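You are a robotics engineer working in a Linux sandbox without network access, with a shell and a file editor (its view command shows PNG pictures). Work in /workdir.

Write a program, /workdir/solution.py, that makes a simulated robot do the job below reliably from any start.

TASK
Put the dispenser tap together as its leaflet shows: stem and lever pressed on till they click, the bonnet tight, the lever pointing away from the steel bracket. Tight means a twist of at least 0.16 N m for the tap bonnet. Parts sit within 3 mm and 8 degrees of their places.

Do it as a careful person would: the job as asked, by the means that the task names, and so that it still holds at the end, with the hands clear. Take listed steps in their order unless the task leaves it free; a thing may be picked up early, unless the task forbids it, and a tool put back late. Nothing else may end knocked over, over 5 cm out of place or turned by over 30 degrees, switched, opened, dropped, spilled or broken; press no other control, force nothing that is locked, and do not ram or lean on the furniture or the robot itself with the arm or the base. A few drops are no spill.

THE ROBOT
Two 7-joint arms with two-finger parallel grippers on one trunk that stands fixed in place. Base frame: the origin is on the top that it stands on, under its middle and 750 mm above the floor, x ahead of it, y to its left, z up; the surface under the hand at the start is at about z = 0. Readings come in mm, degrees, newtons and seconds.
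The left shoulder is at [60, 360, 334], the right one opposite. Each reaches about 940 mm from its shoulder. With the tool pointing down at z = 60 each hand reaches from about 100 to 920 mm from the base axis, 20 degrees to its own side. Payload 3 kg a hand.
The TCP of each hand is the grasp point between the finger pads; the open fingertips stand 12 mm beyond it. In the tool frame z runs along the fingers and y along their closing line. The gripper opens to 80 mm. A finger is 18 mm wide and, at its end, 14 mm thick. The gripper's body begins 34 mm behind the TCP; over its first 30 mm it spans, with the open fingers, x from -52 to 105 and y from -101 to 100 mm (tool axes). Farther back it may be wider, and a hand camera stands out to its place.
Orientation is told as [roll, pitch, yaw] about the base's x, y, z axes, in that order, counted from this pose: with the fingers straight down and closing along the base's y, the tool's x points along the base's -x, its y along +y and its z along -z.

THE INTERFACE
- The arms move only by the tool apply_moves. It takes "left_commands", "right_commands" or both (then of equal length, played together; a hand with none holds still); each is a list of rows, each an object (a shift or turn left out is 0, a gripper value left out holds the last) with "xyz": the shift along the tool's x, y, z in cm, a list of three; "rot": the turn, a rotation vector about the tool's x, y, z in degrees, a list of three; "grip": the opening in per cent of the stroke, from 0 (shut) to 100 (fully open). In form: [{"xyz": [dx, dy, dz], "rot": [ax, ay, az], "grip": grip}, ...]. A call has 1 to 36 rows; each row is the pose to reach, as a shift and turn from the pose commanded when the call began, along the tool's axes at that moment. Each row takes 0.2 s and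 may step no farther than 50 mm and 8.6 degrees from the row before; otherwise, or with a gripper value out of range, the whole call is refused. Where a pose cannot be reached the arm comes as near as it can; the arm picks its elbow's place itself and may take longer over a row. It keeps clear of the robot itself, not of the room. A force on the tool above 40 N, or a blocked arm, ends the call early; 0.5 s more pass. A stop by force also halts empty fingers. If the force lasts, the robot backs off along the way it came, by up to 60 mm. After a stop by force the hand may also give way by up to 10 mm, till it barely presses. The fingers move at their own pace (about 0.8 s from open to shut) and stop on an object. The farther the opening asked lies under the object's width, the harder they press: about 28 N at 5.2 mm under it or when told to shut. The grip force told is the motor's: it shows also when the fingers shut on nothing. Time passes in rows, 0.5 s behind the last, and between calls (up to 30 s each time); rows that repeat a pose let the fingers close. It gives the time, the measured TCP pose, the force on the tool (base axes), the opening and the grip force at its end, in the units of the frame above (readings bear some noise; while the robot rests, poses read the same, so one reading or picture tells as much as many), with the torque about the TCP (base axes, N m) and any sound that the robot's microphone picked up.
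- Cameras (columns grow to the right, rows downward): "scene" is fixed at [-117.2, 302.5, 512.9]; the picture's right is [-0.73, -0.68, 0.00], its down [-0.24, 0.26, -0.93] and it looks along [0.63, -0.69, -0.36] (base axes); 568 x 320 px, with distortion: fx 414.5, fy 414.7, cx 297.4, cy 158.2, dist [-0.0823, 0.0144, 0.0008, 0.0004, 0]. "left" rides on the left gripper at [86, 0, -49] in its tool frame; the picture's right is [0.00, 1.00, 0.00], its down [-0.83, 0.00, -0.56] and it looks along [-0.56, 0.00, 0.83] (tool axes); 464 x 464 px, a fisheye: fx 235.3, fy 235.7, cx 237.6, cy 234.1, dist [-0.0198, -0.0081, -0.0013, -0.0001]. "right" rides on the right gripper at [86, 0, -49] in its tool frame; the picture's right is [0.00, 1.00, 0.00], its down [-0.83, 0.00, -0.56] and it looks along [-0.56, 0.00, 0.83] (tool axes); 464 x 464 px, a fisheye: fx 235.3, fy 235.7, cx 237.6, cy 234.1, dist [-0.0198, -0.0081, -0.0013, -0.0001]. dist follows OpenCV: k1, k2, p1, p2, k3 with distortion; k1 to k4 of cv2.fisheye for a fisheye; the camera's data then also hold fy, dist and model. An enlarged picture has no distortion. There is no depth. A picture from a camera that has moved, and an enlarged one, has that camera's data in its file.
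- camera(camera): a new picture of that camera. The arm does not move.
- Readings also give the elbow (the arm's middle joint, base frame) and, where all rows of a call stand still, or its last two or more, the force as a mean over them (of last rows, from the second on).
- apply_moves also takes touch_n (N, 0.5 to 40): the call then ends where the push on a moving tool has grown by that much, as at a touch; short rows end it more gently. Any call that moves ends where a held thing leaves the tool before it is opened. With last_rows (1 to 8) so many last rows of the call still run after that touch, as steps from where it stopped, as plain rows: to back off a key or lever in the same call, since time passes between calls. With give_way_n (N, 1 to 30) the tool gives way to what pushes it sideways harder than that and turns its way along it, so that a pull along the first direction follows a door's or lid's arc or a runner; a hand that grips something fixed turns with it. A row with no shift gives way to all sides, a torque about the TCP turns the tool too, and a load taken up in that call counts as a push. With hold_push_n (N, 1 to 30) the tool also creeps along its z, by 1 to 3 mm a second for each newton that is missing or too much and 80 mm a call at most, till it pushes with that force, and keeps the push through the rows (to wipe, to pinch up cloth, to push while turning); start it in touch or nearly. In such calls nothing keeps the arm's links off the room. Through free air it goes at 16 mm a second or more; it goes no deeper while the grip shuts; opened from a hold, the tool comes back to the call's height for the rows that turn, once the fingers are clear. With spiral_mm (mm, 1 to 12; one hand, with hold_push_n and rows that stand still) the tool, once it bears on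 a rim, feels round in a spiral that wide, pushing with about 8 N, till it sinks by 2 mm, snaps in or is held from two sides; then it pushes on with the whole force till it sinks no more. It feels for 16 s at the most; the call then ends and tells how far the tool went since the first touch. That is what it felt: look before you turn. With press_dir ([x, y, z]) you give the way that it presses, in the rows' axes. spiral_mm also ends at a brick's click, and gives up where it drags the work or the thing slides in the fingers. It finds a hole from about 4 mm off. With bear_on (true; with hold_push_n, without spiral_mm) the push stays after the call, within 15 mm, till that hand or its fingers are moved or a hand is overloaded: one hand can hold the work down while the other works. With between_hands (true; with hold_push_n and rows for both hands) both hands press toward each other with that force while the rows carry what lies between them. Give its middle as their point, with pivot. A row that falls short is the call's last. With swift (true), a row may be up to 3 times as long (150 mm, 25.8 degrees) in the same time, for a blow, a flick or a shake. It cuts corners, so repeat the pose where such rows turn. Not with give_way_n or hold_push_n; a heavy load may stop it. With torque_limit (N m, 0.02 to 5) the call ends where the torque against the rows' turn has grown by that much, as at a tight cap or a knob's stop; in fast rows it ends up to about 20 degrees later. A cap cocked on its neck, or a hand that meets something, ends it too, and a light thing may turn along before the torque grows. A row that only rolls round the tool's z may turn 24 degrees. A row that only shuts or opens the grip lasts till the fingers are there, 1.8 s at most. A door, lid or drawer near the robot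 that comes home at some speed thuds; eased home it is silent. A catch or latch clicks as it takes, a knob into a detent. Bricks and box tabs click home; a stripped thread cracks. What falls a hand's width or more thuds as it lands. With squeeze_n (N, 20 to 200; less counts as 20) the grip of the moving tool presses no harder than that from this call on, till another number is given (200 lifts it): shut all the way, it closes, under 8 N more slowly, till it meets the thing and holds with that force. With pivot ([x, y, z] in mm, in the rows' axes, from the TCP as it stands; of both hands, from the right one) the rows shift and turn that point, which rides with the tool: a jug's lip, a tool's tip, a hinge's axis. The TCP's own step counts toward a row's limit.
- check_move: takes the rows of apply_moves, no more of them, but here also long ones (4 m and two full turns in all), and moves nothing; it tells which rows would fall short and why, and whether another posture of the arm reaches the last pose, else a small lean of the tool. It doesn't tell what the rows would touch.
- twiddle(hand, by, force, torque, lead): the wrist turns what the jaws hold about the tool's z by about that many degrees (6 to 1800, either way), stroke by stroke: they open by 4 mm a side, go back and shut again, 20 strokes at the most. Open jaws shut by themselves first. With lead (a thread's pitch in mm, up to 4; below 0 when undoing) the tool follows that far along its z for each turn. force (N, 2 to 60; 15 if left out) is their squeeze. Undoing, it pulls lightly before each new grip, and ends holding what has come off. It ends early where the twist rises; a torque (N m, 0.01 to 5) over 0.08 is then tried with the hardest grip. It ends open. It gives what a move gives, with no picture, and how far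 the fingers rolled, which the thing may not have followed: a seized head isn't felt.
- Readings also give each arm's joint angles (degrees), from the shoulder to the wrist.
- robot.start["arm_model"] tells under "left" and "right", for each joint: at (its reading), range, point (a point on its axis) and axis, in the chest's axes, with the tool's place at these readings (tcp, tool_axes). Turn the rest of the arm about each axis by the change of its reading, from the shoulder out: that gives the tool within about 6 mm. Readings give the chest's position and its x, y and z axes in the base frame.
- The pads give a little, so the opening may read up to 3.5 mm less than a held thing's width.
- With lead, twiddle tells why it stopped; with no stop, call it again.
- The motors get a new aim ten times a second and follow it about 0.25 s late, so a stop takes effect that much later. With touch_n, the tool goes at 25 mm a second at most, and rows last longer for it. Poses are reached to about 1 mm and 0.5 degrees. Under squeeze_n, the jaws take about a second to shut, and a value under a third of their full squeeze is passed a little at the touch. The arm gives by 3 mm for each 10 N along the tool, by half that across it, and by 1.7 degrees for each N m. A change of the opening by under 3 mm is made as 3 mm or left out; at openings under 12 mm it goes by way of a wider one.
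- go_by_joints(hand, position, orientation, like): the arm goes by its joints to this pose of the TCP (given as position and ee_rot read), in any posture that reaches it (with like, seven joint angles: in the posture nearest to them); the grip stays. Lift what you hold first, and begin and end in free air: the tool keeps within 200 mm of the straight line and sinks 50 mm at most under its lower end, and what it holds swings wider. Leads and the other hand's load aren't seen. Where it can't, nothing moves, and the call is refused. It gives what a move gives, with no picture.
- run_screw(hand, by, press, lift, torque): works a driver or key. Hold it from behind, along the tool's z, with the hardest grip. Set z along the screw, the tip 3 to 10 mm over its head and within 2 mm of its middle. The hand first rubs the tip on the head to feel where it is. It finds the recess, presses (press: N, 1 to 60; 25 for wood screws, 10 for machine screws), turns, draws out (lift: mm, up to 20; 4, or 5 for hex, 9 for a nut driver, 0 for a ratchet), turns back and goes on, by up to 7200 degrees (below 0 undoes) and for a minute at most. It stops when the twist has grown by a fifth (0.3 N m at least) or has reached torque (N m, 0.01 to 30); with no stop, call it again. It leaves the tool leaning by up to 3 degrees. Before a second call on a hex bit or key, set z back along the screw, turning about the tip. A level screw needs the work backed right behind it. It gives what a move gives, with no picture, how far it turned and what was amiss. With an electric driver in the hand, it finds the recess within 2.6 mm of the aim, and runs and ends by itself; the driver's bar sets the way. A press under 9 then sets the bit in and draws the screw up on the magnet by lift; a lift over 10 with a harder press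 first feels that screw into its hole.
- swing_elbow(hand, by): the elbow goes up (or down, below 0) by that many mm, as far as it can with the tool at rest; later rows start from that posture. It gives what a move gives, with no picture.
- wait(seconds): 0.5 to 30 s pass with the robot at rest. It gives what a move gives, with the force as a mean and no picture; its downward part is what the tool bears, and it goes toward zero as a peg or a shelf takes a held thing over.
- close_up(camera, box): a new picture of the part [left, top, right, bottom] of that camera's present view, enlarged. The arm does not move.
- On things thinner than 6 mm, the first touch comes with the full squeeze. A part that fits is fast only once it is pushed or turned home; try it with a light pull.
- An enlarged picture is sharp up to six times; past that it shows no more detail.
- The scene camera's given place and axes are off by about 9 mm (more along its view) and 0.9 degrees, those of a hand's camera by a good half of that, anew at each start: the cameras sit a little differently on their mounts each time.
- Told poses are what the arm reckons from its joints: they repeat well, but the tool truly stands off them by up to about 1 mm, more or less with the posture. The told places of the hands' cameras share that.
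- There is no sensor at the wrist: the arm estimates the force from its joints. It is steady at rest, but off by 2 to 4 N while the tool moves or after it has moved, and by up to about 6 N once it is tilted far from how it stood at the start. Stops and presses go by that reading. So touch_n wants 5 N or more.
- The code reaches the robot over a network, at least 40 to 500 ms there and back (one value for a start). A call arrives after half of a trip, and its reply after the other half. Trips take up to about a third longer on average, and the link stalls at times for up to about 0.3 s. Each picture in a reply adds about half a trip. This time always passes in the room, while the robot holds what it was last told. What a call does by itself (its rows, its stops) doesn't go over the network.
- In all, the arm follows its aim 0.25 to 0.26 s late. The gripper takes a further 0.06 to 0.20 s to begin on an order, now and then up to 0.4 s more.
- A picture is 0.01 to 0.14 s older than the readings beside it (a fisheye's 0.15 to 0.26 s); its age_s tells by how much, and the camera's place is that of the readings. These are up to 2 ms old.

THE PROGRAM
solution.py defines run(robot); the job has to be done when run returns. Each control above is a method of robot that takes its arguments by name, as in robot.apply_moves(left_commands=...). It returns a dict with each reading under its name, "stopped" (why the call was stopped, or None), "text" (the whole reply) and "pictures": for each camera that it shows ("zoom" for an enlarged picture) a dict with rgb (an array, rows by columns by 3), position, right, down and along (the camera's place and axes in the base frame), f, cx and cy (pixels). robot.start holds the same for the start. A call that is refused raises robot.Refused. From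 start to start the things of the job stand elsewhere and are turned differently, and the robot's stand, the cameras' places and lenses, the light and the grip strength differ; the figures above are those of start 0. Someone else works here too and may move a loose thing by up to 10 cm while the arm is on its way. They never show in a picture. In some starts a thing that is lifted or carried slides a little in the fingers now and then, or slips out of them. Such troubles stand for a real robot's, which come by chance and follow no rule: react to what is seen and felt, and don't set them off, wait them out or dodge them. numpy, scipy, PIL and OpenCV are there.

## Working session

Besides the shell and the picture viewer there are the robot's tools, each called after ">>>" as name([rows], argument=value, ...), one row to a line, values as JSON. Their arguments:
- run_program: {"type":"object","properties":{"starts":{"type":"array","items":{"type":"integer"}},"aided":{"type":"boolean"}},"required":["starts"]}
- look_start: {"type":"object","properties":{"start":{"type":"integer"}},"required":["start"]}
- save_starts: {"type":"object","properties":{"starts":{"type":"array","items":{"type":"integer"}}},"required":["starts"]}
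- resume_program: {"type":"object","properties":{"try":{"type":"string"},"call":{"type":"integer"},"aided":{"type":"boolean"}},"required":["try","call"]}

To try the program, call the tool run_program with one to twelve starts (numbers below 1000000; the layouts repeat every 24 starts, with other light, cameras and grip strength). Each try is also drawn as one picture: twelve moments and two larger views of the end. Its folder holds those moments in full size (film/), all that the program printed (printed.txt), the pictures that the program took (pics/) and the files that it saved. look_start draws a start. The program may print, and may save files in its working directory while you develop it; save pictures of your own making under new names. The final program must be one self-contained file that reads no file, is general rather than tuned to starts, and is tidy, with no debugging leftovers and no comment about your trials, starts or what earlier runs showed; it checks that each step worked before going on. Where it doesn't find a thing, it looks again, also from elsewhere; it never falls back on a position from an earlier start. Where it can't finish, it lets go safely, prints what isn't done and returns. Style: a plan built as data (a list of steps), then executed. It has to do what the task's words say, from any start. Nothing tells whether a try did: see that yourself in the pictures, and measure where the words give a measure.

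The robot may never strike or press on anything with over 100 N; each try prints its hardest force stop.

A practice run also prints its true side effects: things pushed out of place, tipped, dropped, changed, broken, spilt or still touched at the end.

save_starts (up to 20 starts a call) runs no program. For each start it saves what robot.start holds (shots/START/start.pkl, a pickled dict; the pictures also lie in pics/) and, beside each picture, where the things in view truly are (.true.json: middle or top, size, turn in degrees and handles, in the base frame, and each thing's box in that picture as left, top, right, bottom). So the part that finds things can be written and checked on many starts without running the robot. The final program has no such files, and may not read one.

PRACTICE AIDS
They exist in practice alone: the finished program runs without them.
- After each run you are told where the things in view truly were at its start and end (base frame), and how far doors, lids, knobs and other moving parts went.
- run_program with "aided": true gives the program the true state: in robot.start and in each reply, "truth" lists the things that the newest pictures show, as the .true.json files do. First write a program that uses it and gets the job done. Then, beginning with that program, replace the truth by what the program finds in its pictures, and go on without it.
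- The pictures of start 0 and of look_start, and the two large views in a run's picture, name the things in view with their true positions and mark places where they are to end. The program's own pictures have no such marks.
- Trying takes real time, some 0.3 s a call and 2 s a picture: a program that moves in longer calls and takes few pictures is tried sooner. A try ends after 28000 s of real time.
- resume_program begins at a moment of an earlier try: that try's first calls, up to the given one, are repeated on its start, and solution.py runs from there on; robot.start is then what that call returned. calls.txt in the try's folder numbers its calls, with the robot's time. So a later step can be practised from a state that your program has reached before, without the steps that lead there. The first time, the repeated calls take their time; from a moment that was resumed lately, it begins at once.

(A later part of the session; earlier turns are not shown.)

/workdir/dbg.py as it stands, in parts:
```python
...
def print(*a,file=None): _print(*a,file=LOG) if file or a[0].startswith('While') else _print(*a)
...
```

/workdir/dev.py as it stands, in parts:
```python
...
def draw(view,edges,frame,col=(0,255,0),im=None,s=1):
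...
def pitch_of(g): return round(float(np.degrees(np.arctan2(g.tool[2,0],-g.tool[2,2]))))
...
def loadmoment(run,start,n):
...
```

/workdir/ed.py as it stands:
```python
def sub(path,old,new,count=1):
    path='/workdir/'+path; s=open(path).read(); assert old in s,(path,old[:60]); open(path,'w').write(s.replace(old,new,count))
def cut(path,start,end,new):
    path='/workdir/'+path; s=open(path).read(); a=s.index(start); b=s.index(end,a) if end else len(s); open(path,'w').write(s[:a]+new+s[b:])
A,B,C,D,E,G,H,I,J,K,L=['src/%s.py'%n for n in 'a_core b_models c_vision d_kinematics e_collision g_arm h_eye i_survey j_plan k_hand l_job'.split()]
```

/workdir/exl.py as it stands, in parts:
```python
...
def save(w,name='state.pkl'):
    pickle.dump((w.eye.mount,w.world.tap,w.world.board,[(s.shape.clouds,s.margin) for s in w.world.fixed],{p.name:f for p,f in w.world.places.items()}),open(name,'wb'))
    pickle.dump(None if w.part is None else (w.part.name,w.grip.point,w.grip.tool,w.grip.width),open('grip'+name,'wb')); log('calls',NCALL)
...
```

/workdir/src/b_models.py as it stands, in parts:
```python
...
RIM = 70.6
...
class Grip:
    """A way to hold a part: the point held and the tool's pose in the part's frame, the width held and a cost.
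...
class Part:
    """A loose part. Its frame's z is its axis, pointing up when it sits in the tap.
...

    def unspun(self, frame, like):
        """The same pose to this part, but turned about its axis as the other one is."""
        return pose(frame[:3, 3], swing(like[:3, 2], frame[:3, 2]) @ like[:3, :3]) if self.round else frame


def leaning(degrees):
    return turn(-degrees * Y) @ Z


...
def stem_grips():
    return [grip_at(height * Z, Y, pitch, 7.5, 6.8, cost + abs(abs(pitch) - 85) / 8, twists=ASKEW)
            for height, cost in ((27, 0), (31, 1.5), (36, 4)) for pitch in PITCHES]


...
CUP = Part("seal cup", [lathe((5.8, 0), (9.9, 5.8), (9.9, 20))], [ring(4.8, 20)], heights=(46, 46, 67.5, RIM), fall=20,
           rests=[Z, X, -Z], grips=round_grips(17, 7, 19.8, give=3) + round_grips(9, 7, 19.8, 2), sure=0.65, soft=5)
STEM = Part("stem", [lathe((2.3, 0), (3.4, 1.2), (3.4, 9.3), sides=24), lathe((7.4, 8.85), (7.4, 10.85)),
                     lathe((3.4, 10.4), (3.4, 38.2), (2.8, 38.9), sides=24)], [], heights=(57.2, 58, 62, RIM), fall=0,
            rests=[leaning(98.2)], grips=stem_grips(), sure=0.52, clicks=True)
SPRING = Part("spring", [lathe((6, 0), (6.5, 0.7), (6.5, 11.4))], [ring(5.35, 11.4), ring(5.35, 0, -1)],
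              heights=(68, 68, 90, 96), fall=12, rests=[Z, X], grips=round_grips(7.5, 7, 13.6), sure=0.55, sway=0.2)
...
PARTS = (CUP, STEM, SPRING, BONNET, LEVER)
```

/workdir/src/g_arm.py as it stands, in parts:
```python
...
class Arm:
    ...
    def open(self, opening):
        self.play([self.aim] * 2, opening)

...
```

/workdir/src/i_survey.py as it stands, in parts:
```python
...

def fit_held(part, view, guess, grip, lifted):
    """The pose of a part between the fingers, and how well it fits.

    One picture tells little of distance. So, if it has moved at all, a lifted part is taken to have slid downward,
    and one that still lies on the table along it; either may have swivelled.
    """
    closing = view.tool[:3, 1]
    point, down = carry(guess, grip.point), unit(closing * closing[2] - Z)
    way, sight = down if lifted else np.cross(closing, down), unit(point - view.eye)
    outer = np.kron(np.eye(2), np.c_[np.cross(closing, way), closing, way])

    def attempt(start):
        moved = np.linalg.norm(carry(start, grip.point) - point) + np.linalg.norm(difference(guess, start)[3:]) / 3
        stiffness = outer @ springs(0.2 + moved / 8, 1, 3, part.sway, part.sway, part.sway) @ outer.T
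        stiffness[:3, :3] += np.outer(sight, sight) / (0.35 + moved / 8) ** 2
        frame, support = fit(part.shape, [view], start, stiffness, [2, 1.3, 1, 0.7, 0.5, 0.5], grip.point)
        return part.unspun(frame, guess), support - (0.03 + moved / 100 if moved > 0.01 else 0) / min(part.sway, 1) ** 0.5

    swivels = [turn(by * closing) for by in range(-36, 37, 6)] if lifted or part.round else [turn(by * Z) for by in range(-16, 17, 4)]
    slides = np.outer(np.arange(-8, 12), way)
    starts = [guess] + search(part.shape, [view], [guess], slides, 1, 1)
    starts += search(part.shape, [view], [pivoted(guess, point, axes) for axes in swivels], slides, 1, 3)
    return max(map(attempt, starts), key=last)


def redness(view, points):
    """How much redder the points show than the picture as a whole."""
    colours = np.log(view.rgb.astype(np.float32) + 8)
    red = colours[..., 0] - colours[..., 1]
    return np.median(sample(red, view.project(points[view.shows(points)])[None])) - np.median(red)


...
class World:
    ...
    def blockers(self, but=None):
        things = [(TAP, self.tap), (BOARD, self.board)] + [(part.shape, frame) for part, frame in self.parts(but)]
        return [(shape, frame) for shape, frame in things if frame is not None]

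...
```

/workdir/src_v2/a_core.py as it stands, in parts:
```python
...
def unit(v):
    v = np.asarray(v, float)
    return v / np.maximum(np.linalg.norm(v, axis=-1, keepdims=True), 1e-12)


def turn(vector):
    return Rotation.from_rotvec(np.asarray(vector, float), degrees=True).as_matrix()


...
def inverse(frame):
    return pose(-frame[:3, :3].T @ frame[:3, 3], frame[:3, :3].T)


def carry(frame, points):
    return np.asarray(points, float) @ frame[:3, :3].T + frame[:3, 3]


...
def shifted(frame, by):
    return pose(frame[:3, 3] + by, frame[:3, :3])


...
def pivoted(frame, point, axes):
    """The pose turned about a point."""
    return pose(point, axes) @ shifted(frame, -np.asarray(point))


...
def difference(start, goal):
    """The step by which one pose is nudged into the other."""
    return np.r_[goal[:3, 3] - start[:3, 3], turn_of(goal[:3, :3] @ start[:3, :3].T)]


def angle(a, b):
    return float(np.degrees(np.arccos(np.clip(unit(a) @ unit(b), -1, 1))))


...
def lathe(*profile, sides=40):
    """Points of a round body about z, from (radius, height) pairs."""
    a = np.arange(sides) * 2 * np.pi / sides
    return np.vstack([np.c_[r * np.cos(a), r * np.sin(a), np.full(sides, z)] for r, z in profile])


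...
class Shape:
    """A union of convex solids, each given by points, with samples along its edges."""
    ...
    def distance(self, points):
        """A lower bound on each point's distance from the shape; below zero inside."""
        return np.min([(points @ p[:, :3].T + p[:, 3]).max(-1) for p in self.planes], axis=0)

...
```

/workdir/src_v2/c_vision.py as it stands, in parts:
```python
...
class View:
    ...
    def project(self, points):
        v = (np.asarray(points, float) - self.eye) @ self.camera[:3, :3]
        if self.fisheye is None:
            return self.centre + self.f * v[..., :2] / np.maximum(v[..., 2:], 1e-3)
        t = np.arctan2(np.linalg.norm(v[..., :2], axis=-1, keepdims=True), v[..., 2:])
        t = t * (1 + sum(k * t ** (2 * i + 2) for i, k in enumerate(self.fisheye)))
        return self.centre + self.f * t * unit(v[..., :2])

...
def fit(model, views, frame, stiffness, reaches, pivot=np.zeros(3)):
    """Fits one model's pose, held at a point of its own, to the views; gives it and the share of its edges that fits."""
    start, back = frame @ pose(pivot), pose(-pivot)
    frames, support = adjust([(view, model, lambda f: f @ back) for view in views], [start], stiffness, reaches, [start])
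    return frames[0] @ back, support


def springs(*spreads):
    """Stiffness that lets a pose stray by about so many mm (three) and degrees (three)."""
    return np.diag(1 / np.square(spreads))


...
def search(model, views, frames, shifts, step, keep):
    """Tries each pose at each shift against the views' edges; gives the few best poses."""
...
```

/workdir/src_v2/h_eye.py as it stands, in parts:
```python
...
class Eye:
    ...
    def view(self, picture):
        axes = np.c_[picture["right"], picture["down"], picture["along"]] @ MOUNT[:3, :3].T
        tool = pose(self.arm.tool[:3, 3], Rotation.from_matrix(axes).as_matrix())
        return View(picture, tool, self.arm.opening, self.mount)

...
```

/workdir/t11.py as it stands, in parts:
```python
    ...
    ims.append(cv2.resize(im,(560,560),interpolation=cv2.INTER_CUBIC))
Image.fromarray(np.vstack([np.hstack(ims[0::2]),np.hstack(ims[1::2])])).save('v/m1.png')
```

```bash
cd /workdir && python3 - <<'E'
from ed import *
cut(B,'STEM = Part("stem"','SPRING = Part','''STEM = Part("stem", [lathe((2.55, 0), (3.5, 1.22), (3.5, 8.8), sides=24), lathe((7.48, 8.83), (7.48, 10.9)),
                     lathe((3.5, 10.93), (3.5, 37.8), (2.55, 39.04), sides=24)], [], heights=(57.2, 58, 62, RIM), fall=0,
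            rests=[leaning(98.4)], grips=stem_grips(), sure=0.52, clicks=True)
''')
sub(B,'pitch, 7.5, 6.8, cost','pitch, 7.5, 7, cost')
E
sed -n '/^STEM = /,/^BONNET/p' src/b_models.py
cat > t13.py <<'E'
from dev import *
import re,sys
name=sys.argv[1]; part={p.name:p for p in PARTS}[name]; ims=[]
for f in sorted(glob.glob('runs/02[3-9]_start*/log.txt')+glob.glob('runs/0[3-9]?_start*/log.txt')):
    run,st=int(f[5:8]),int(f.split('start')[1].split('/')[0]); local=None
    if len(sys.argv)>2 and '%d:%d'%(run,st) not in sys.argv[2:] and str(run) not in sys.argv[2:]: continue
    for l in open(f):
        m=re.match(r'\s+o(\d+) held '+name+r' .* sup (\S+) .*TRUE (\[.*\]) tilt (\S+)',l)
        if not m: continue
        n=int(m.group(1)); w,v,o=loadmoment(run,st,n); _,guess,point,gt,width,lifted=o['extra']
        v.blockers+=w.blockers(part)
        if lifted and local is not None: guess=v.tool@local
        fr,s=fit_held(part,v,guess,Grip(point,gt,width),lifted)
        if s<=part.sure-0.25: fr=guess
        local=inverse(v.tool)@fr
        T=np.array(eval(m.group(3))); tt=float(m.group(4)) if m.group(4)!='None' else np.nan
        err=lambda f:'%s %+5.1f'%(np.array2string((carry(f,part.middle)-T)@v.tool[:3,:3],formatter={'float':'{:+4.1f}'.format}),angle(f[:3,2],Z)-tt)
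        print(run,'%2d o%-2d'%(st,n),'L' if lifted else ' ','p%4d'%pitch_of(Grip(point,gt,width)),'guess',err(guess),'fit',err(fr),'sup %.2f (%s)'%(s,m.group(2)))
        u=v.project(carry(guess,point)).astype(int)
        im=np.pad(draw(v,part.shape,fr),((200,200),(200,200),(0,0)))[u[1]+200-110:u[1]+200+190,u[0]+200-75:u[0]+200+75].copy()
        cv2.putText(im,'%d %d %d'%(run,st,n),(2,14),0,0.5,(255,255,0),1); ims.append(im)
ims=ims[:32]; ims+=[0*ims[0]]*(-len(ims)%8)
Image.fromarray(np.vstack([np.hstack(ims[i:i+8]) for i in range(0,len(ims),8)])).save('v/m1.png')
E
OMP_NUM_THREADS=1 python3 t13.py stem
```

```text
STEM = Part("stem", [lathe((2.55, 0), (3.5, 1.22), (3.5, 8.8), sides=24), lathe((7.48, 8.83), (7.48, 10.9)),
                     lathe((3.5, 10.93), (3.5, 37.8), (2.55, 39.04), sides=24)], [], heights=(57.2, 58, 62, RIM), fall=0,
            rests=[leaning(98.4)], grips=stem_grips(), sure=0.52, clicks=True)
SPRING = Part("spring", [lathe((6, 0), (6.5, 0.7), (6.5, 11.4))], [ring(5.35, 11.4), ring(5.35, 0, -1)],
              heights=(68, 68, 90, 96), fall=12, rests=[Z, X], grips=round_grips(7.5, 7, 13.6), sure=0.55, sway=0.2)
BONNET = Part("bonnet", [lathe((18, 0), (18, 13.1), (11.5, 20.8))], [ring(3.9, 20.8), ring(14.3, 0, -1)],Traceback (most recent call last):
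  File "/workdir/t13.py", line 10, in <module>
    n=int(m.group(1)); w,v,o=loadmoment(run,st,n); _,guess,point,gt,width,lifted=o['extra']
                             ~~~~~~~~~~^^^^^^^^^^
  File "/workdir/dev.py", line 67, in loadmoment
    w.places={N[k]:f for k,f in o['places'].items()}; w.seated={N[k]:h for k,h in o.get('seated',d['seated']).items()}
                                                                                  ^^^^^^^^^^^^^^^^^^^^^^^^^^^^^^^^^
AttributeError: 'list' object has no attribute 'items'
```

```bash
cd /workdir && sed -i "s/w.seated={N\[k\]:h for k,h in o.get('seated',d\['seated'\]).items()}/S=o.get('seated',d['seated']); w.seated={N[k]:(S[k] if isinstance(S,dict) else N[k].seat) for k in S}/" dev.py && OMP_NUM_THREADS=1 python3 t13.py stem
```

```text
23 16 o8    p  80 guess [+0.6 -0.5 +0.7]  +0.2 fit [+0.3 -0.4 +0.9]  -1.6 sup 0.85 (0.77)
23 16 o9  L p  81 guess [-0.1 -0.5 -0.5]  +1.5 fit [-0.6 -0.5 -0.8]  +0.3 sup 0.97 (0.84)
23 16 o10 L p  81 guess [-0.2 -0.5 -0.1]  +0.7 fit [-0.3 -0.5 -0.1]  +0.6 sup 0.93 (0.83)
24  1 o9    p -90 guess [-4.8 -0.3 -0.7]  +1.4 fit [+0.0 +0.2 -0.2]  +0.7 sup 0.85 (0.79)
24  1 o10 L p -90 guess [-0.1 +0.4 +0.3]  +0.9 fit [-0.1 +0.4 +0.3]  +0.7 sup 0.92 (0.85)
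24  1 o13   p  85 guess [-0.6 +0.3 -0.0]  +0.3 fit [-0.5 +0.0 -0.0]  +0.4 sup 0.90 (0.77)
24  1 o14 L p  85 guess [-0.6 +0.2 -0.2]  +0.1 fit [-0.6 +0.2 -0.2]  +0.2 sup 0.92 (0.87)
24  1 o15 L p  85 guess [-0.4 +0.5 -0.3]  +0.2 fit [-0.4 +0.5 -0.3]  +0.1 sup 0.87 (0.82)
24  2 o8    p 115 guess [+0.2 +0.4 +1.0]  -0.8 fit [-0.7 +0.1 +0.4]  -0.1 sup 0.88 (0.83)
24  2 o9  L p 116 guess [-0.3 -0.1 +0.3]  -0.3 fit [-0.3 -0.1 +0.2]  -0.3 sup 0.82 (0.83)
24  2 o12   p  85 guess [+0.5 +0.1 -0.3]  +0.3 fit [+0.1 +0.2 -0.4]  -0.1 sup 0.88 (0.74)
24  3 o8    p  90 guess [+1.0 +0.3 +0.8]  -1.8 fit [-3.1 +0.3 +1.8]  -0.7 sup 0.69 (0.62)
24  3 o9  L p  96 guess [-3.9 +0.1 +1.9]  -1.2 fit [-4.0 +0.1 +1.3]  +1.1 sup 0.64 (0.72)
24  3 o13   p  95 guess [-0.7 +0.0 -0.1]  +0.3 fit [-1.0 +0.2 -0.3]  +0.6 sup 0.89 (0.82)
24  3 o14 L p  96 guess [-0.9 -0.5 -0.2]  +0.6 fit [-0.9 -0.5 -0.2]  +0.6 sup 0.88 (0.77)
24  3 o17   p  90 guess [+0.1 +0.1 +0.9]  +2.2 fit [-3.0 -0.6 +1.2]  +1.7 sup 0.86 (0.74)
24  3 o18 L p  91 guess [-3.5 +0.2 +1.7]  -1.4 fit [-3.0 +0.2 +1.5]  -1.5 sup 0.85 (0.82)
24  3 o19 L p  91 guess [-2.3 +0.0 +1.2]  -1.0 fit [-2.3 +0.0 +1.2]  -0.7 sup 0.91 (0.79)
24  4 o20   p 120 guess [-1.0 +3.1 -0.5]  -0.9 fit [-1.0 +3.1 -0.5]  -0.9 sup 0.26 (0.25)
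24  5 o8    p  85 guess [-2.8 -0.1 +0.6]  -0.7 fit [-3.0 +0.7 +0.3]  +0.5 sup 0.92 (0.83)
24  5 o9  L p  87 guess [-1.4 +0.6 +1.1]  -0.4 fit [-1.4 +0.8 +1.0]  -0.5 sup 0.89 (0.81)
24  5 o10 L p  87 guess [-2.0 +0.7 +0.4]  -0.6 fit [-1.9 +0.7 +0.4]  -0.5 sup 0.90 (0.83)
25  0 o8    p-105 guess [-2.1 -0.5 +1.2]  +6.4 fit [+0.6 -0.5 +0.5]  +6.2 sup 0.69 (0.64)
25  0 o9  L p-105 guess [-0.9 -0.6 +1.0]  +7.2 fit [-0.6 -0.6 -0.2]  -0.1 sup 0.75 (0.59)
25  0 o12   p  85 guess [-0.0 -0.3 +0.9]  +0.2 fit [-0.6 -0.4 +0.7]  +0.2 sup 0.88 (0.64)
25  0 o13 L p  86 guess [+0.5 -0.0 -0.2]  +0.3 fit [+0.3 +0.0 -0.3]  +0.3 sup 0.91 (0.85)
25  0 o14 L p  87 guess [+0.3 -0.1 -0.2]  +0.7 fit [+0.3 -0.1 -0.2]  +0.8 sup 0.91 (0.83)
25  2 o8    p 115 guess [-0.0 +0.1 +5.1]  -1.8 fit [-6.8 +0.1 +2.2]  +0.6 sup 0.52 (0.56)
25  2 o9  L p 118 guess [-7.1 -0.5 +3.0]  +0.7 fit [-7.1 -0.6 +3.0]  +1.4 sup 0.66 (0.72)
25  2 o13   p  85 guess [-0.9 -0.3 +0.1]  +0.3 fit [-1.1 -0.4 -0.0]  +0.6 sup 0.90 (0.76)
25  2 o14 L p  87 guess [-0.6 -0.5 +0.2]  -0.5 fit [-0.5 -0.5 +0.2]  -0.4 sup 0.89 (0.80)
25  2 o15 L p  87 guess [-0.9 -0.5 +0.4]  -0.3 fit [-0.9 -0.5 +0.4]  -0.3 sup 0.87 (0.82)
25  3 o20   p  90 guess [+1.9 +0.5 +0.6]  -1.8 fit [-3.9 +0.3 +1.5]  +1.0 sup 0.66 (0.59)
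25  3 o21 L p  79 guess [-4.2 -0.1 +1.4]  +1.6 fit [-3.4 -0.1 +1.1]  +1.5 sup 0.75 (0.64)
25  3 o22 L p  95 guess [-2.5 +0.0 +1.6]  +1.2 fit [-2.5 +0.0 +1.6]  +1.1 sup 0.72 (0.78)
25  4 o10   p -85 guess [+6.2 +1.3 +1.3]  +0.4 fit [+0.3 +1.4 -0.2]  +0.3 sup 0.74 (0.76)
25  4 o11 L p -86 guess [+0.8 +0.1 -0.6]  -0.2 fit [+0.8 +0.1 -0.6]  -0.1 sup 0.95 (0.92)
25  4 o14   p  75 guess [-0.3 +0.6 +2.2]  +5.3 fit [-1.2 +0.9 +4.9] -12.4 sup 0.61 (0.42)
25  4 o15 L p  59 guess [+0.2 +0.4 +5.0] -11.0 fit [+0.2 +0.5 +5.0] -10.6 sup 0.65 (0.72)
25  4 o16 L p  58 guess [+0.2 +0.3 +5.7] -10.6 fit [+0.3 +0.3 +5.7] -10.5 sup 0.78 (0.71)
25  5 o8    p  85 guess [+1.0 -0.2 +0.8]  -1.8 fit [-0.5 -0.2 +2.4]  -8.4 sup 0.62 (0.63)
25  5 o9  L p  90 guess [-0.7 +0.0 +3.3]  +8.3 fit [-3.7 +0.2 +1.7]  -1.2 sup 0.66 (0.82)
25  5 o10 L p  91 guess [-3.0 +0.3 +1.0]  -1.5 fit [-2.4 +0.3 +0.7]  -1.8 sup 0.88 (0.81)
25  7 o8    p-114 guess [+0.7 +0.4 -0.1]  -0.8 fit [+0.3 +0.4 -0.4]  -0.0 sup 0.89 (0.89)
25  7 o11   p-127 guess [+0.1 +0.4 +1.0]  +0.3 fit [+0.1 +0.4 +1.0]  +0.3 sup 0.18 (0.19)
25  7 o12 L p-127 guess [-0.7 -0.8 +0.4]  +0.2 fit [-0.8 -0.8 -0.3]  -0.3 sup 0.95 (0.95)
25  7 o15   p  85 guess [-0.2 +0.6 +1.0]  +0.2 fit [+3.0 +0.7 +1.9] -11.2 sup 0.63 (0.72)
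25  7 o16 L p  87 guess [+3.8 -0.2 +1.7] +10.7 fit [-1.6 -0.3 +0.7]  -0.9 sup 0.80 (0.82)
25  7 o17 L p  88 guess [-1.4 -0.1 +0.8]  -0.2 fit [-1.3 -0.1 +0.8]  -0.1 sup 0.93 (0.71)
```

View /workdir/v/m1.png

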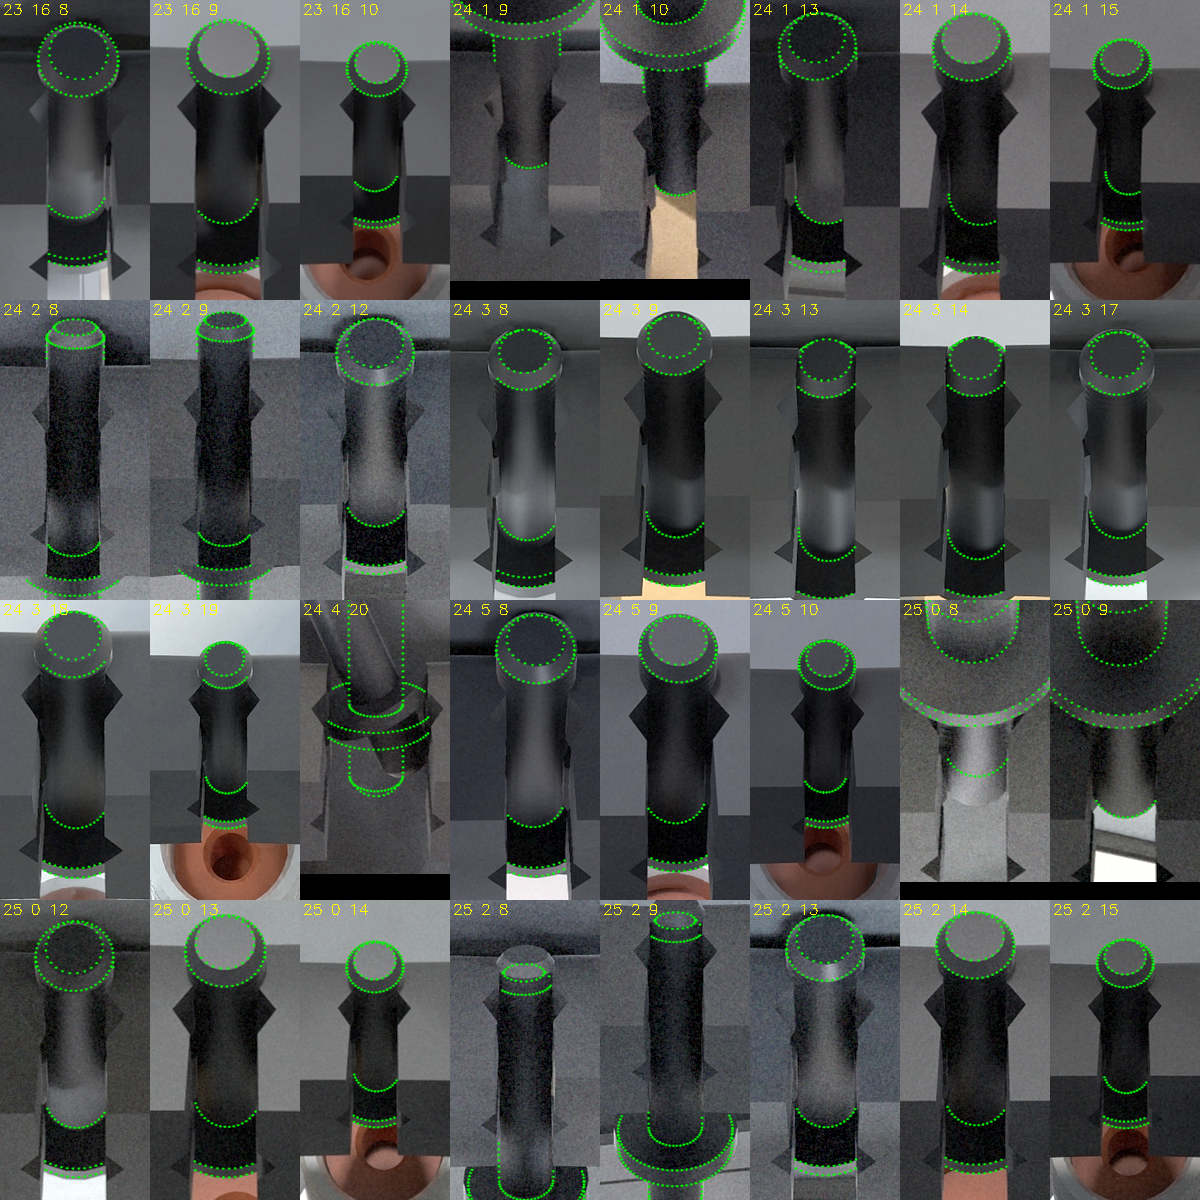

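```bash
cd /workdir && for p in "seal cup" spring bonnet lever; do echo "== $p"; OMP_NUM_THREADS=1 python3 t13.py "$p" | python3 -c "
import sys,re
n=0
for l in sys.stdin:
    v=[float(x) for x in re.findall(r'[+-]\d+\.\d',l)]; n+=1
    if len(v)<8 or max(map(abs,v[:3]+v[4:7]))>1.6 or max(abs(v[3]),abs(v[7]))>3: print(l.rstrip())
print(n,'in all')" | grep -v "^25  3 o[3-9] \|^25  3 o1[01]"; done
```

```text
== seal cup
24  1 o3  L p  15 guess [-1.7 -0.0 -0.1]  +0.3 fit [-1.7 -0.1 -0.0]  +0.2 sup 0.53 (0.52)
24  4 o3  L p  15 guess [-0.3 -2.0 -0.3]  -0.5 fit [-0.4 -2.0 -0.2]  -0.8 sup 0.53 (0.54)
24  4 o4  L p  15 guess [-0.2 -2.1 +0.2]  -0.7 fit [-0.2 -2.1 +0.3]  -0.5 sup 0.50 (0.54)
24  4 o13   p  15 guess [-1.7 +0.1 +0.3]  +0.6 fit [-1.8 -0.5 +0.3]  -0.0 sup 0.60 (0.60)
25  3 o15 L p  75 guess [-0.2 -0.5 -0.7]  +0.3 fit [+0.9 -1.0 -0.3]  +6.0 sup 0.46 (0.47)
25  3 o16 L p  75 guess [+0.5 -1.0 +0.0]  +6.0 fit [+1.6 -1.8 +0.4] +12.6 sup 0.48 (0.50)
49 in all
== spring
24 in all
== bonnet
25  2 o26 L p -10 guess [+0.9 +0.1 -1.3]  -4.9 fit [+0.9 +0.1 -0.6]  -1.2 sup 0.83 (0.84)
24 in all
== lever
24  1 o58   p  15 guess [+0.7 -0.2 -1.6]  -1.2 fit [+0.7 +0.0 -1.9]  -2.0 sup 0.84 (0.84)
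24  1 o60 L p  14 guess [+1.3 +0.9 -1.7]  -1.9 fit [+1.2 +0.9 -1.4]  -0.9 sup 0.70 (0.74)
24  3 o36   p -17 guess [+0.4 +3.0 -0.7]  +2.3 fit [+1.5 +0.3 -0.9]  +0.7 sup 0.75 (0.76)
24  5 o35   p  15 guess [+5.3 +2.9 +3.9]  +0.6 fit [-0.0 -0.4 -1.3]  -0.4 sup 0.76 (0.76)
25  0 o35   p  24 guess [-2.1 -1.4 -0.4]  -1.2 fit [+0.3 -0.1 -0.8]  -1.9 sup 0.83 (0.83)
25  0 o36 L p  23 guess [+1.2 +0.2 -2.4]  -3.6 fit [+0.5 -0.3 -0.6]  -2.9 sup 0.77 (0.77)
25  2 o32   p  45 guess [-2.2 +0.2 -1.1]  +0.3 fit [-0.6 -0.1 -0.5]  -0.8 sup 0.91 (0.91)
25  5 o27   p  17 guess [+2.5 -1.7 +1.3]  -2.4 fit [-0.7 -1.2 -0.9]  -0.6 sup 0.81 (0.81)
21 in all
```

```bash
cd /workdir && python3 - <<'E'
from ed import *
cut(I,'def fit_held(','def redness','''def fit_held(part, view, guess, grip, lifted):
    """The pose of a part between the fingers, and how well it fits.

    One picture tells little of distance. So, if it has moved at all, a lifted part is taken to have slid downward,
    and one that was just gripped along the table or upward; either may have swivelled.
    """
    closing = view.tool[:3, 1]
    point, down = carry(guess, grip.point), unit(closing * closing[2] - Z)
    sight = unit(point - view.eye)

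    def attempt(start, way):
        moved = np.linalg.norm(carry(start, grip.point) - point) + np.linalg.norm(difference(guess, start)[3:]) / 3
        outer = np.kron(np.eye(2), np.c_[np.cross(closing, way), closing, way])
        stiffness = outer @ springs(0.5 + moved / 4, 1, 3, part.sway, part.sway, part.sway) @ outer.T
        stiffness[:3, :3] += np.outer(sight, sight) / (0.35 + moved / 4) ** 2
        frame, support = fit(part.shape, [view], start, stiffness, [2, 1.3, 1, 0.7, 0.5, 0.5], grip.point)
        return part.unspun(frame, guess), support - (0.03 + moved / 100 if moved > 0.01 else 0) / min(part.sway, 1) ** 0.5

    ways = [down] if lifted else [down, np.cross(closing, down)]
    swivels = [turn(by * closing) for by in range(-36, 37, 3) if lifted or abs(by) < 10]
    swivels += [turn(by * Z) for by in range(-16, 17, 4) if not lifted and not part.round]
    starts = [(guess, np.cross(closing, sight))]
    for way, (frames, keep) in itertools.product(ways, (([guess], 1), ([pivoted(guess, point, axes) for axes in swivels], 4))):
        starts += [(start, way) for start in search(part.shape, [view], frames, np.outer(np.arange(-8, 12, 0.5), way), 0.6, keep)]
    return max(itertools.starmap(attempt, starts), key=last)


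''')
sub(B,'sure=0.65, soft=5','sure=0.65, sway=0.3, soft=5')
E
cat > f13.py <<'E'
import sys,re
n=0
for l in sys.stdin:
    v=[float(x) for x in re.findall(r'[+-]\d+\.\d',l)]; n+=1
    if len(v)<8 or max(map(abs,v[4:7]))>1.6 or abs(v[7])>2.5 or max(map(abs,v[:3]))>2.5 or abs(v[3])>3: print(l.rstrip())
print(n,'in all')
E
(OMP_NUM_THREADS=1 python3 t13.py stem | python3 f13.py > v/a.txt &  for p in "seal cup" spring bonnet lever; do echo "== $p"; OMP_NUM_THREADS=1 python3 t13.py "$p" | python3 f13.py | grep -v "^25  3 o[3-9] \|^25  3 o1[01]"; done; wait; cat v/a.txt)
```

```text
== seal cup
24  4 o3  L p  15 guess [-0.3 -2.0 -0.4]  -0.8 fit [-0.2 -2.0 -0.3]  -0.8 sup 0.51 (0.54)
24  4 o4  L p  15 guess [-0.0 -2.0 +0.1]  -0.9 fit [-0.0 -2.1 +0.2]  -0.9 sup 0.48 (0.54)
24  4 o13   p  15 guess [-1.7 +0.1 +0.3]  +0.6 fit [-1.8 -0.5 +0.3]  +0.6 sup 0.57 (0.60)
49 in all
== spring
23 16 o14   p   0 guess [+1.6 +0.5 +0.3]  +0.2 fit [-0.4 -0.1 +0.2]  +3.0 sup 0.76 (0.71)
23 16 o15 L p   0 guess [-0.5 +0.3 -0.8]  +3.1 fit [-0.6 +0.2 -0.9]  +3.1 sup 0.81 (0.63)
23 16 o16 L p   0 guess [-0.3 +0.2 -0.8]  +3.0 fit [-0.3 +0.2 -0.8]  +3.0 sup 0.62 (0.61)
24 in all
== bonnet
25  2 o26 L p -10 guess [+0.9 +0.1 -1.4]  -4.9 fit [+0.6 +0.1 -0.5]  -0.8 sup 0.84 (0.84)
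24 in all
== lever
24  1 o58   p  15 guess [+0.7 -0.2 -1.6]  -1.2 fit [+0.7 +0.0 -1.9]  -2.0 sup 0.84 (0.84)
24  3 o36   p -17 guess [+0.4 +3.0 -0.7]  +2.3 fit [+0.7 +0.2 -0.6]  +1.0 sup 0.75 (0.76)
24  5 o35   p  15 guess [+5.3 +2.9 +3.9]  +0.6 fit [+0.1 -0.4 -1.3]  -0.4 sup 0.76 (0.76)
25  0 o36 L p  23 guess [+1.2 +0.2 -2.5]  -3.7 fit [+0.6 -0.3 -0.6]  -3.0 sup 0.76 (0.77)
21 in all
24  1 o9    p -90 guess [-4.8 -0.3 -0.7]  +1.4 fit [+0.0 +0.2 -0.3]  +0.6 sup 0.86 (0.79)
24  4 o20   p 120 guess [-1.0 +3.1 -0.5]  -0.9 fit [-1.0 +3.1 -0.5]  -0.9 sup 0.27 (0.25)
24  5 o8    p  85 guess [-2.8 -0.1 +0.6]  -0.7 fit [-2.9 +0.7 +0.2]  +0.4 sup 0.94 (0.83)
24  5 o10 L p  87 guess [-1.8 +0.7 +0.4]  -0.4 fit [-1.8 +0.7 +0.4]  -0.4 sup 0.91 (0.83)
25  0 o8    p-105 guess [-2.1 -0.5 +1.2]  +6.4 fit [-1.5 -0.5 +0.5]  +0.4 sup 0.74 (0.64)
25  0 o9  L p-105 guess [-2.9 -0.6 +1.0]  +1.4 fit [-2.8 -0.7 +1.2]  -0.3 sup 0.55 (0.59)
25  2 o8    p 115 guess [-0.0 +0.1 +5.1]  -1.8 fit [+0.5 +0.2 -0.7]  -0.7 sup 0.83 (0.56)
25  3 o20   p  90 guess [+1.9 +0.5 +0.6]  -1.8 fit [-2.8 +0.4 +0.9]  +0.8 sup 0.77 (0.59)
25  3 o21 L p  79 guess [-3.1 -0.1 +0.9]  +1.4 fit [-2.2 -0.0 +0.5]  +1.0 sup 0.86 (0.64)
25  4 o10   p -85 guess [+6.2 +1.3 +1.3]  +0.4 fit [+0.9 +1.4 -0.4]  +1.0 sup 0.75 (0.76)
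25  4 o14   p  75 guess [-0.3 +0.6 +2.2]  +5.3 fit [-1.0 +0.7 -0.1]  -0.0 sup 0.75 (0.42)
49 in all
```

```bash
cd /workdir && cat > t14.py <<'E'
from dev import *
import re,sys
rng=np.random.default_rng(0)
for name in sys.argv[1:]:
  part={p.name:p for p in PARTS}[name]; E=[]
  for f in sorted(glob.glob('runs/02[4-9]_start*/log.txt')):
    run,st=int(f[5:8]),int(f.split('start')[1].split('/')[0]); local=None
    for l in open(f):
        m=re.match(r'\s+o(\d+) held '+name+r' .* sup (\S+) .*TRUE (\[.*\]) tilt (\S+)',l)
        if not m or (run,st)==(25,3): continue
        n=int(m.group(1)); w,v,o=loadmoment(run,st,n); _,guess,point,gt,width,lifted=o['extra']
        v.blockers+=w.blockers(part); g=Grip(point,gt,width)
        if lifted and local is not None: guess=v.tool@local
        fr,s=fit_held(part,v,guess,g,lifted); local=inverse(v.tool)@fr
        if not lifted or abs(fr[2,2])<0.9: continue
        c=v.tool[:3,1]; d,a=rng.uniform(1,6),rng.normal(0,7)
        bad=shifted(pivoted(fr,carry(fr,point),turn(a*c)),d*Z)
        f2,s2=fit_held(part,v,bad,g,True)
        if s2<=part.sure-0.25: f2=bad
        e=[np.linalg.norm((f2-fr)[:2,3]),abs((f2-fr)[2,3]),angle(f2[:3,2],fr[:3,2])]; E.append(e)
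        if e[0]>1.3 or e[1]>2 or e[2]>4: print(name,run,st,n,'p',pitch_of(g),'slip %.1f %.0f'%(d,a),'err',np.array(e),'sup %.2f %.2f'%(s,s2))
  print(name,len(E),np.median(E,0))
E
(OMP_NUM_THREADS=1 python3 t14.py stem lever > v/a.txt &  OMP_NUM_THREADS=1 python3 t14.py "seal cup" spring bonnet; wait; cat v/a.txt)
```

```text
seal cup 24 1 3 p 15 slip 4.2 -1 err [0.24 4.19 0.92] sup 0.53 0.39
seal cup 24 2 3 p 45 slip 5.1 3 err [0.66 5.09 2.53] sup 0.53 0.39
seal cup 24 2 4 p 46 slip 4.0 7 err [3.03 3.97 6.67] sup 0.59 0.45
seal cup 24 4 3 p 15 slip 5.3 -2 err [0.4  5.29 1.53] sup 0.51 0.30
seal cup 24 4 4 p 15 slip 4.6 -5 err [1.34 4.71 5.13] sup 0.48 0.34
seal cup 24 4 14 p 15 slip 5.3 -2 err [0.58 5.33 2.21] sup 0.49 0.31
seal cup 24 4 15 p 14 slip 2.5 7 err [1.91 2.59 7.3 ] sup 0.45 0.36
seal cup 24 5 4 p 15 slip 4.4 2 err [0.64 4.36 2.46] sup 0.58 0.40
seal cup 25 0 3 p 15 slip 4.1 1 err [0.2  4.08 0.66] sup 0.39 0.24
seal cup 25 0 4 p 15 slip 6.0 -6 err [1.91 6.09 6.45] sup 0.34 0.19
seal cup 25 2 3 p 45 slip 4.4 2 err [1.61 4.21 1.54] sup 0.66 0.58
seal cup 25 2 4 p 45 slip 4.4 -1 err [0.71 4.26 1.44] sup 0.60 0.50
seal cup 25 4 4 p 15 slip 3.6 2 err [0.74 3.64 2.49] sup 0.52 0.38
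seal cup 25 5 4 p 15 slip 5.7 10 err [ 3.08  5.97 10.45] sup 0.56 0.27
seal cup 25 7 3 p 15 slip 3.9 11 err [ 3.13  4.15 10.6 ] sup 0.50 0.32
seal cup 25 7 4 p 15 slip 4.0 5 err [1.62 4.05 5.47] sup 0.48 0.35
seal cup 22 [0.73 4.11 1.88]
spring 24 1 45 p 15 slip 2.1 14 err [ 1.79  0.85 13.72] sup 0.75 0.67
spring 24 3 24 p 5 slip 1.4 9 err [1.39 1.26 9.21] sup 0.82 0.75
spring 24 3 25 p 5 slip 4.9 -8 err [1.16 0.4  8.46] sup 0.71 0.60
spring 24 5 23 p 15 slip 5.4 5 err [0.16 0.29 4.59] sup 0.88 0.60
spring 25 0 20 p 5 slip 2.2 -5 err [0.35 0.47 4.62] sup 0.71 0.69
spring 25 2 20 p 15 slip 3.0 -8 err [1.27 0.25 8.18] sup 0.90 0.70
spring 25 5 16 p 5 slip 2.0 9 err [1.47 1.75 9.24] sup 0.66 0.64
spring 25 7 22 p 0 slip 2.8 -15 err [ 2.09  0.5  15.43] sup 0.74 0.56
spring 25 7 23 p 0 slip 4.1 5 err [0.36 0.18 4.78] sup 0.68 0.53
spring 14 [0.46 0.35 4.7 ]
bonnet 14 [0.14 0.04 0.21]
stem 25 4 16 p 58 slip 4.4 2 err [0.53 4.22 1.22] sup 0.93 0.95
stem 16 [0.11 0.46 0.41]
lever 10 [0.22 0.12 0.5 ]
```

```bash
cd /workdir && python3 - <<'E'
from ed import *
sub(I,'''        moved = np.linalg.norm(carry(start, grip.point) - point) + np.linalg.norm(difference(guess, start)[3:]) / 3
''','''        swivel = np.linalg.norm(difference(guess, start)[3:])
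        moved = np.linalg.norm(carry(start, grip.point) - point) + swivel / 3
''')
sub(I,'''support - (0.03 + moved / 100 if moved > 0.01 else 0) / min(part.sway, 1) ** 0.5''','''support - 0.03 * (moved > 0.1) - moved / 100 - 0.012 * (swivel > 1) / part.sway''')
sub(B,'sure=0.65, sway=0.3, soft=5','sure=0.65, sway=0.25, soft=5')
E
(OMP_NUM_THREADS=1 python3 t14.py "seal cup" spring > v/a.txt & for p in "seal cup" spring; do echo "== $p"; OMP_NUM_THREADS=1 python3 t13.py "$p" | python3 f13.py | grep -v "^25  3 o[3-9] \|^25  3 o1[01]"; done; wait; cat v/a.txt)
```

```text
== seal cup
24  1 o3  L p  15 guess [-1.6 -0.1 -0.1]  +0.2 fit [-1.7 -0.2 -0.1]  +0.2 sup 0.53 (0.52)
24  4 o3  L p  15 guess [-0.3 -2.0 -0.4]  -0.8 fit [-0.2 -2.0 -0.3]  -0.8 sup 0.52 (0.54)
24  4 o4  L p  15 guess [-0.1 -2.0 +0.1]  -0.9 fit [-0.0 -2.1 +0.2]  -0.9 sup 0.48 (0.54)
24  4 o13   p  15 guess [-1.7 +0.1 +0.3]  +0.6 fit [-1.8 -0.5 +0.3]  +0.6 sup 0.57 (0.60)
49 in all
== spring
24 in all
seal cup 24 2 3 p 45 slip 5.1 3 err [0.66 5.09 2.53] sup 0.52 0.38
seal cup 24 2 4 p 46 slip 4.0 7 err [3.03 3.97 6.66] sup 0.59 0.45
seal cup 24 4 3 p 15 slip 5.3 -2 err [0.4  5.29 1.53] sup 0.52 0.37
seal cup 24 4 4 p 15 slip 4.6 -5 err [1.34 4.71 5.13] sup 0.48 0.38
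seal cup 24 4 14 p 15 slip 5.3 -2 err [0.58 5.33 2.21] sup 0.49 0.36
seal cup 24 4 15 p 14 slip 2.5 7 err [1.91 2.59 7.3 ] sup 0.45 0.38
seal cup 25 0 3 p 15 slip 4.1 1 err [0.2  4.08 0.66] sup 0.35 0.27
seal cup 25 0 4 p 15 slip 6.0 -6 err [1.91 6.09 6.45] sup 0.36 0.25
seal cup 25 2 3 p 45 slip 4.4 2 err [1.61 4.22 1.54] sup 0.67 0.59
seal cup 25 2 4 p 45 slip 4.4 -1 err [0.72 4.27 1.45] sup 0.62 0.51
seal cup 25 4 3 p 15 slip 1.7 4 err [1.75 1.09 3.76] sup 0.49 0.41
seal cup 25 5 4 p 15 slip 5.7 10 err [ 3.08  5.97 10.45] sup 0.54 0.32
seal cup 25 7 3 p 15 slip 3.9 11 err [ 3.13  4.15 10.6 ] sup 0.50 0.33
seal cup 25 7 4 p 15 slip 4.0 5 err [1.62 4.05 5.47] sup 0.48 0.33
seal cup 22 [0.77 4.01 1.54]
spring 24 1 45 p 15 slip 2.1 14 err [ 1.79  0.85 13.72] sup 0.75 0.72
spring 24 3 24 p 5 slip 1.4 9 err [1.06 0.28 9.2 ] sup 0.82 0.81
spring 24 3 25 p 5 slip 4.9 -8 err [1.16 0.4  8.46] sup 0.71 0.71
spring 24 5 23 p 15 slip 5.4 5 err [0.16 0.29 4.59] sup 0.88 0.71
spring 25 0 20 p 5 slip 2.2 -5 err [0.35 0.47 4.62] sup 0.71 0.75
spring 25 2 20 p 15 slip 3.0 -8 err [1.27 0.25 8.18] sup 0.90 0.78
spring 25 5 16 p 5 slip 2.0 9 err [1.09 0.02 9.24] sup 0.74 0.67
spring 25 7 22 p 0 slip 2.8 -15 err [ 2.11  0.62 15.43] sup 0.74 0.66
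spring 25 7 23 p 0 slip 4.1 5 err [0.34 0.16 4.78] sup 0.68 0.62
spring 14 [0.46 0.26 4.7 ]
```

```bash
cd /workdir && cat > t11.py <<'E'
from dev import *
ims=[]
for run,st,n in ((25,0,3),(25,5,4),(25,2,3),(24,4,3)):
    w,v,o=loadmoment(run,st,n); f=o['frames'][0]; v.blockers+=w.blockers(CUP)
    u=v.project(carry(f,CUP.shape.points)); c=((u.min(0)+u.max(0))/2).astype(int); h=int((u.max(0)-u.min(0)).max()/2+30)
    raw=v.rgb.astype(np.float32); raw=(255*np.clip(raw/np.percentile(raw,99.5),0,1)**0.7).astype(np.uint8)
    for im in (raw,draw(v,CUP.shape,f)):
        im=np.pad(im,((200,200),(200,200),(0,0)),mode='edge')[c[1]+200-h:c[1]+200+h,c[0]+200-h:c[0]+200+h]
        ims.append(cv2.resize(im,(330,330),interpolation=cv2.INTER_CUBIC))
Image.fromarray(np.vstack([np.hstack(ims[0::2]),np.hstack(ims[1::2])])).save('v/m1.png')
E
OMP_NUM_THREADS=1 python3 t11.py
```

```text
(no output)
```

View /workdir/v/m1.png

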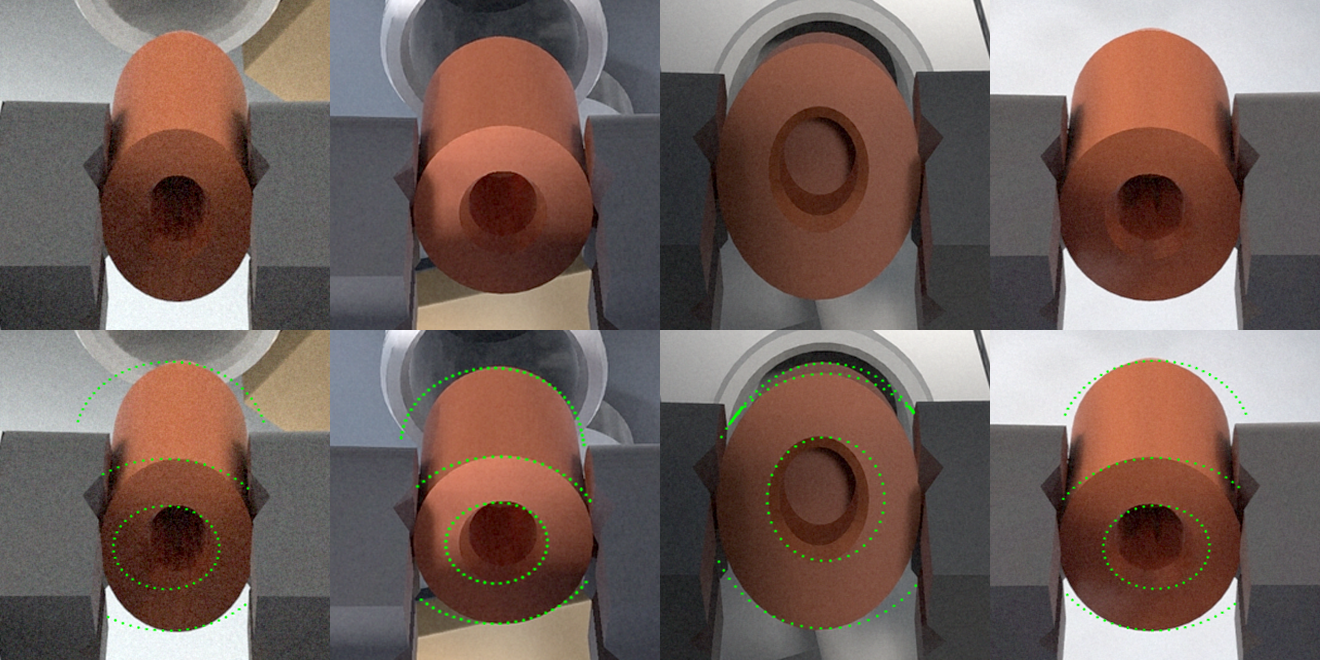

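```bash
cd /workdir && python3 - <<'E'
from ed import *
sub(B,'''    def unspun(self, frame, like):''','''    def squeezed(self, axis, opening):
        """Its shape between the fingers, which close along that axis of its own."""
        if self.soft is None:
            return self.shape
        share = max(1 - opening / np.ptp(self.shape.points @ axis), 0)
        return Shape(*[c - share * np.outer((c - self.middle) @ axis, axis) for c in self.shape.clouds], spacing=0.8)

    def unspun(self, frame, like):''')
sub(I,'''    sight = unit(point - view.eye)

    def attempt''','''    sight, shape = unit(point - view.eye), part.squeezed(closing @ guess[:3, :3], view.opening)

    def attempt''')
sub(I,'''frame, support = fit(part.shape, [view], start, stiffness, [2, 1.3, 1, 0.7, 0.5, 0.5], grip.point)''','''frame, support = fit(shape, [view], start, stiffness, [2, 1.3, 1, 0.7, 0.5, 0.5], grip.point)''')
sub(I,'''search(part.shape, [view], frames, np.outer(np.arange(-8, 12, 0.5), way)''','''search(shape, [view], frames, np.outer(np.arange(-8, 12, 0.5), way)''')
sub(B,'sure=0.65, sway=0.25, soft=5','sure=0.65, sway=1, soft=5')
E
(OMP_NUM_THREADS=1 python3 t14.py "seal cup" > v/a.txt & OMP_NUM_THREADS=1 python3 t13.py "seal cup" > v/b.txt; python3 f13.py < v/b.txt | grep -v "^25  3 o[3-9] \|^25  3 o1[01]"; awk '{printf "%s ",$(NF-1)}' v/b.txt; wait; cat v/a.txt)
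```

```text
24  4 o13   p  15 guess [-1.7 +0.1 +0.3]  +0.6 fit [-1.8 +0.1 +0.2]  +0.8 sup 0.65 (0.60)
25  3 o15 L p  75 guess [-0.2 +0.6 -0.9]  +0.5 fit [+1.9 +0.6 -1.7]  +2.9 sup 0.78 (0.47)
49 in all
0.94 0.95 0.92 0.90 0.88 0.85 0.92 0.97 0.99 0.97 0.95 0.96 0.93 0.88 0.90 0.65 0.65 0.77 0.94 0.93 0.87 0.79 0.77 0.81 0.93 0.97 0.99 0.99 0.99 0.99 0.76 1.00 1.00 0.99 0.96 0.96 1.00 0.79 0.78 0.89 0.89 0.88 0.90 0.98 0.90 0.96 0.85 0.89 0.86 seal cup 22 [0.35 0.42 0.55]
```

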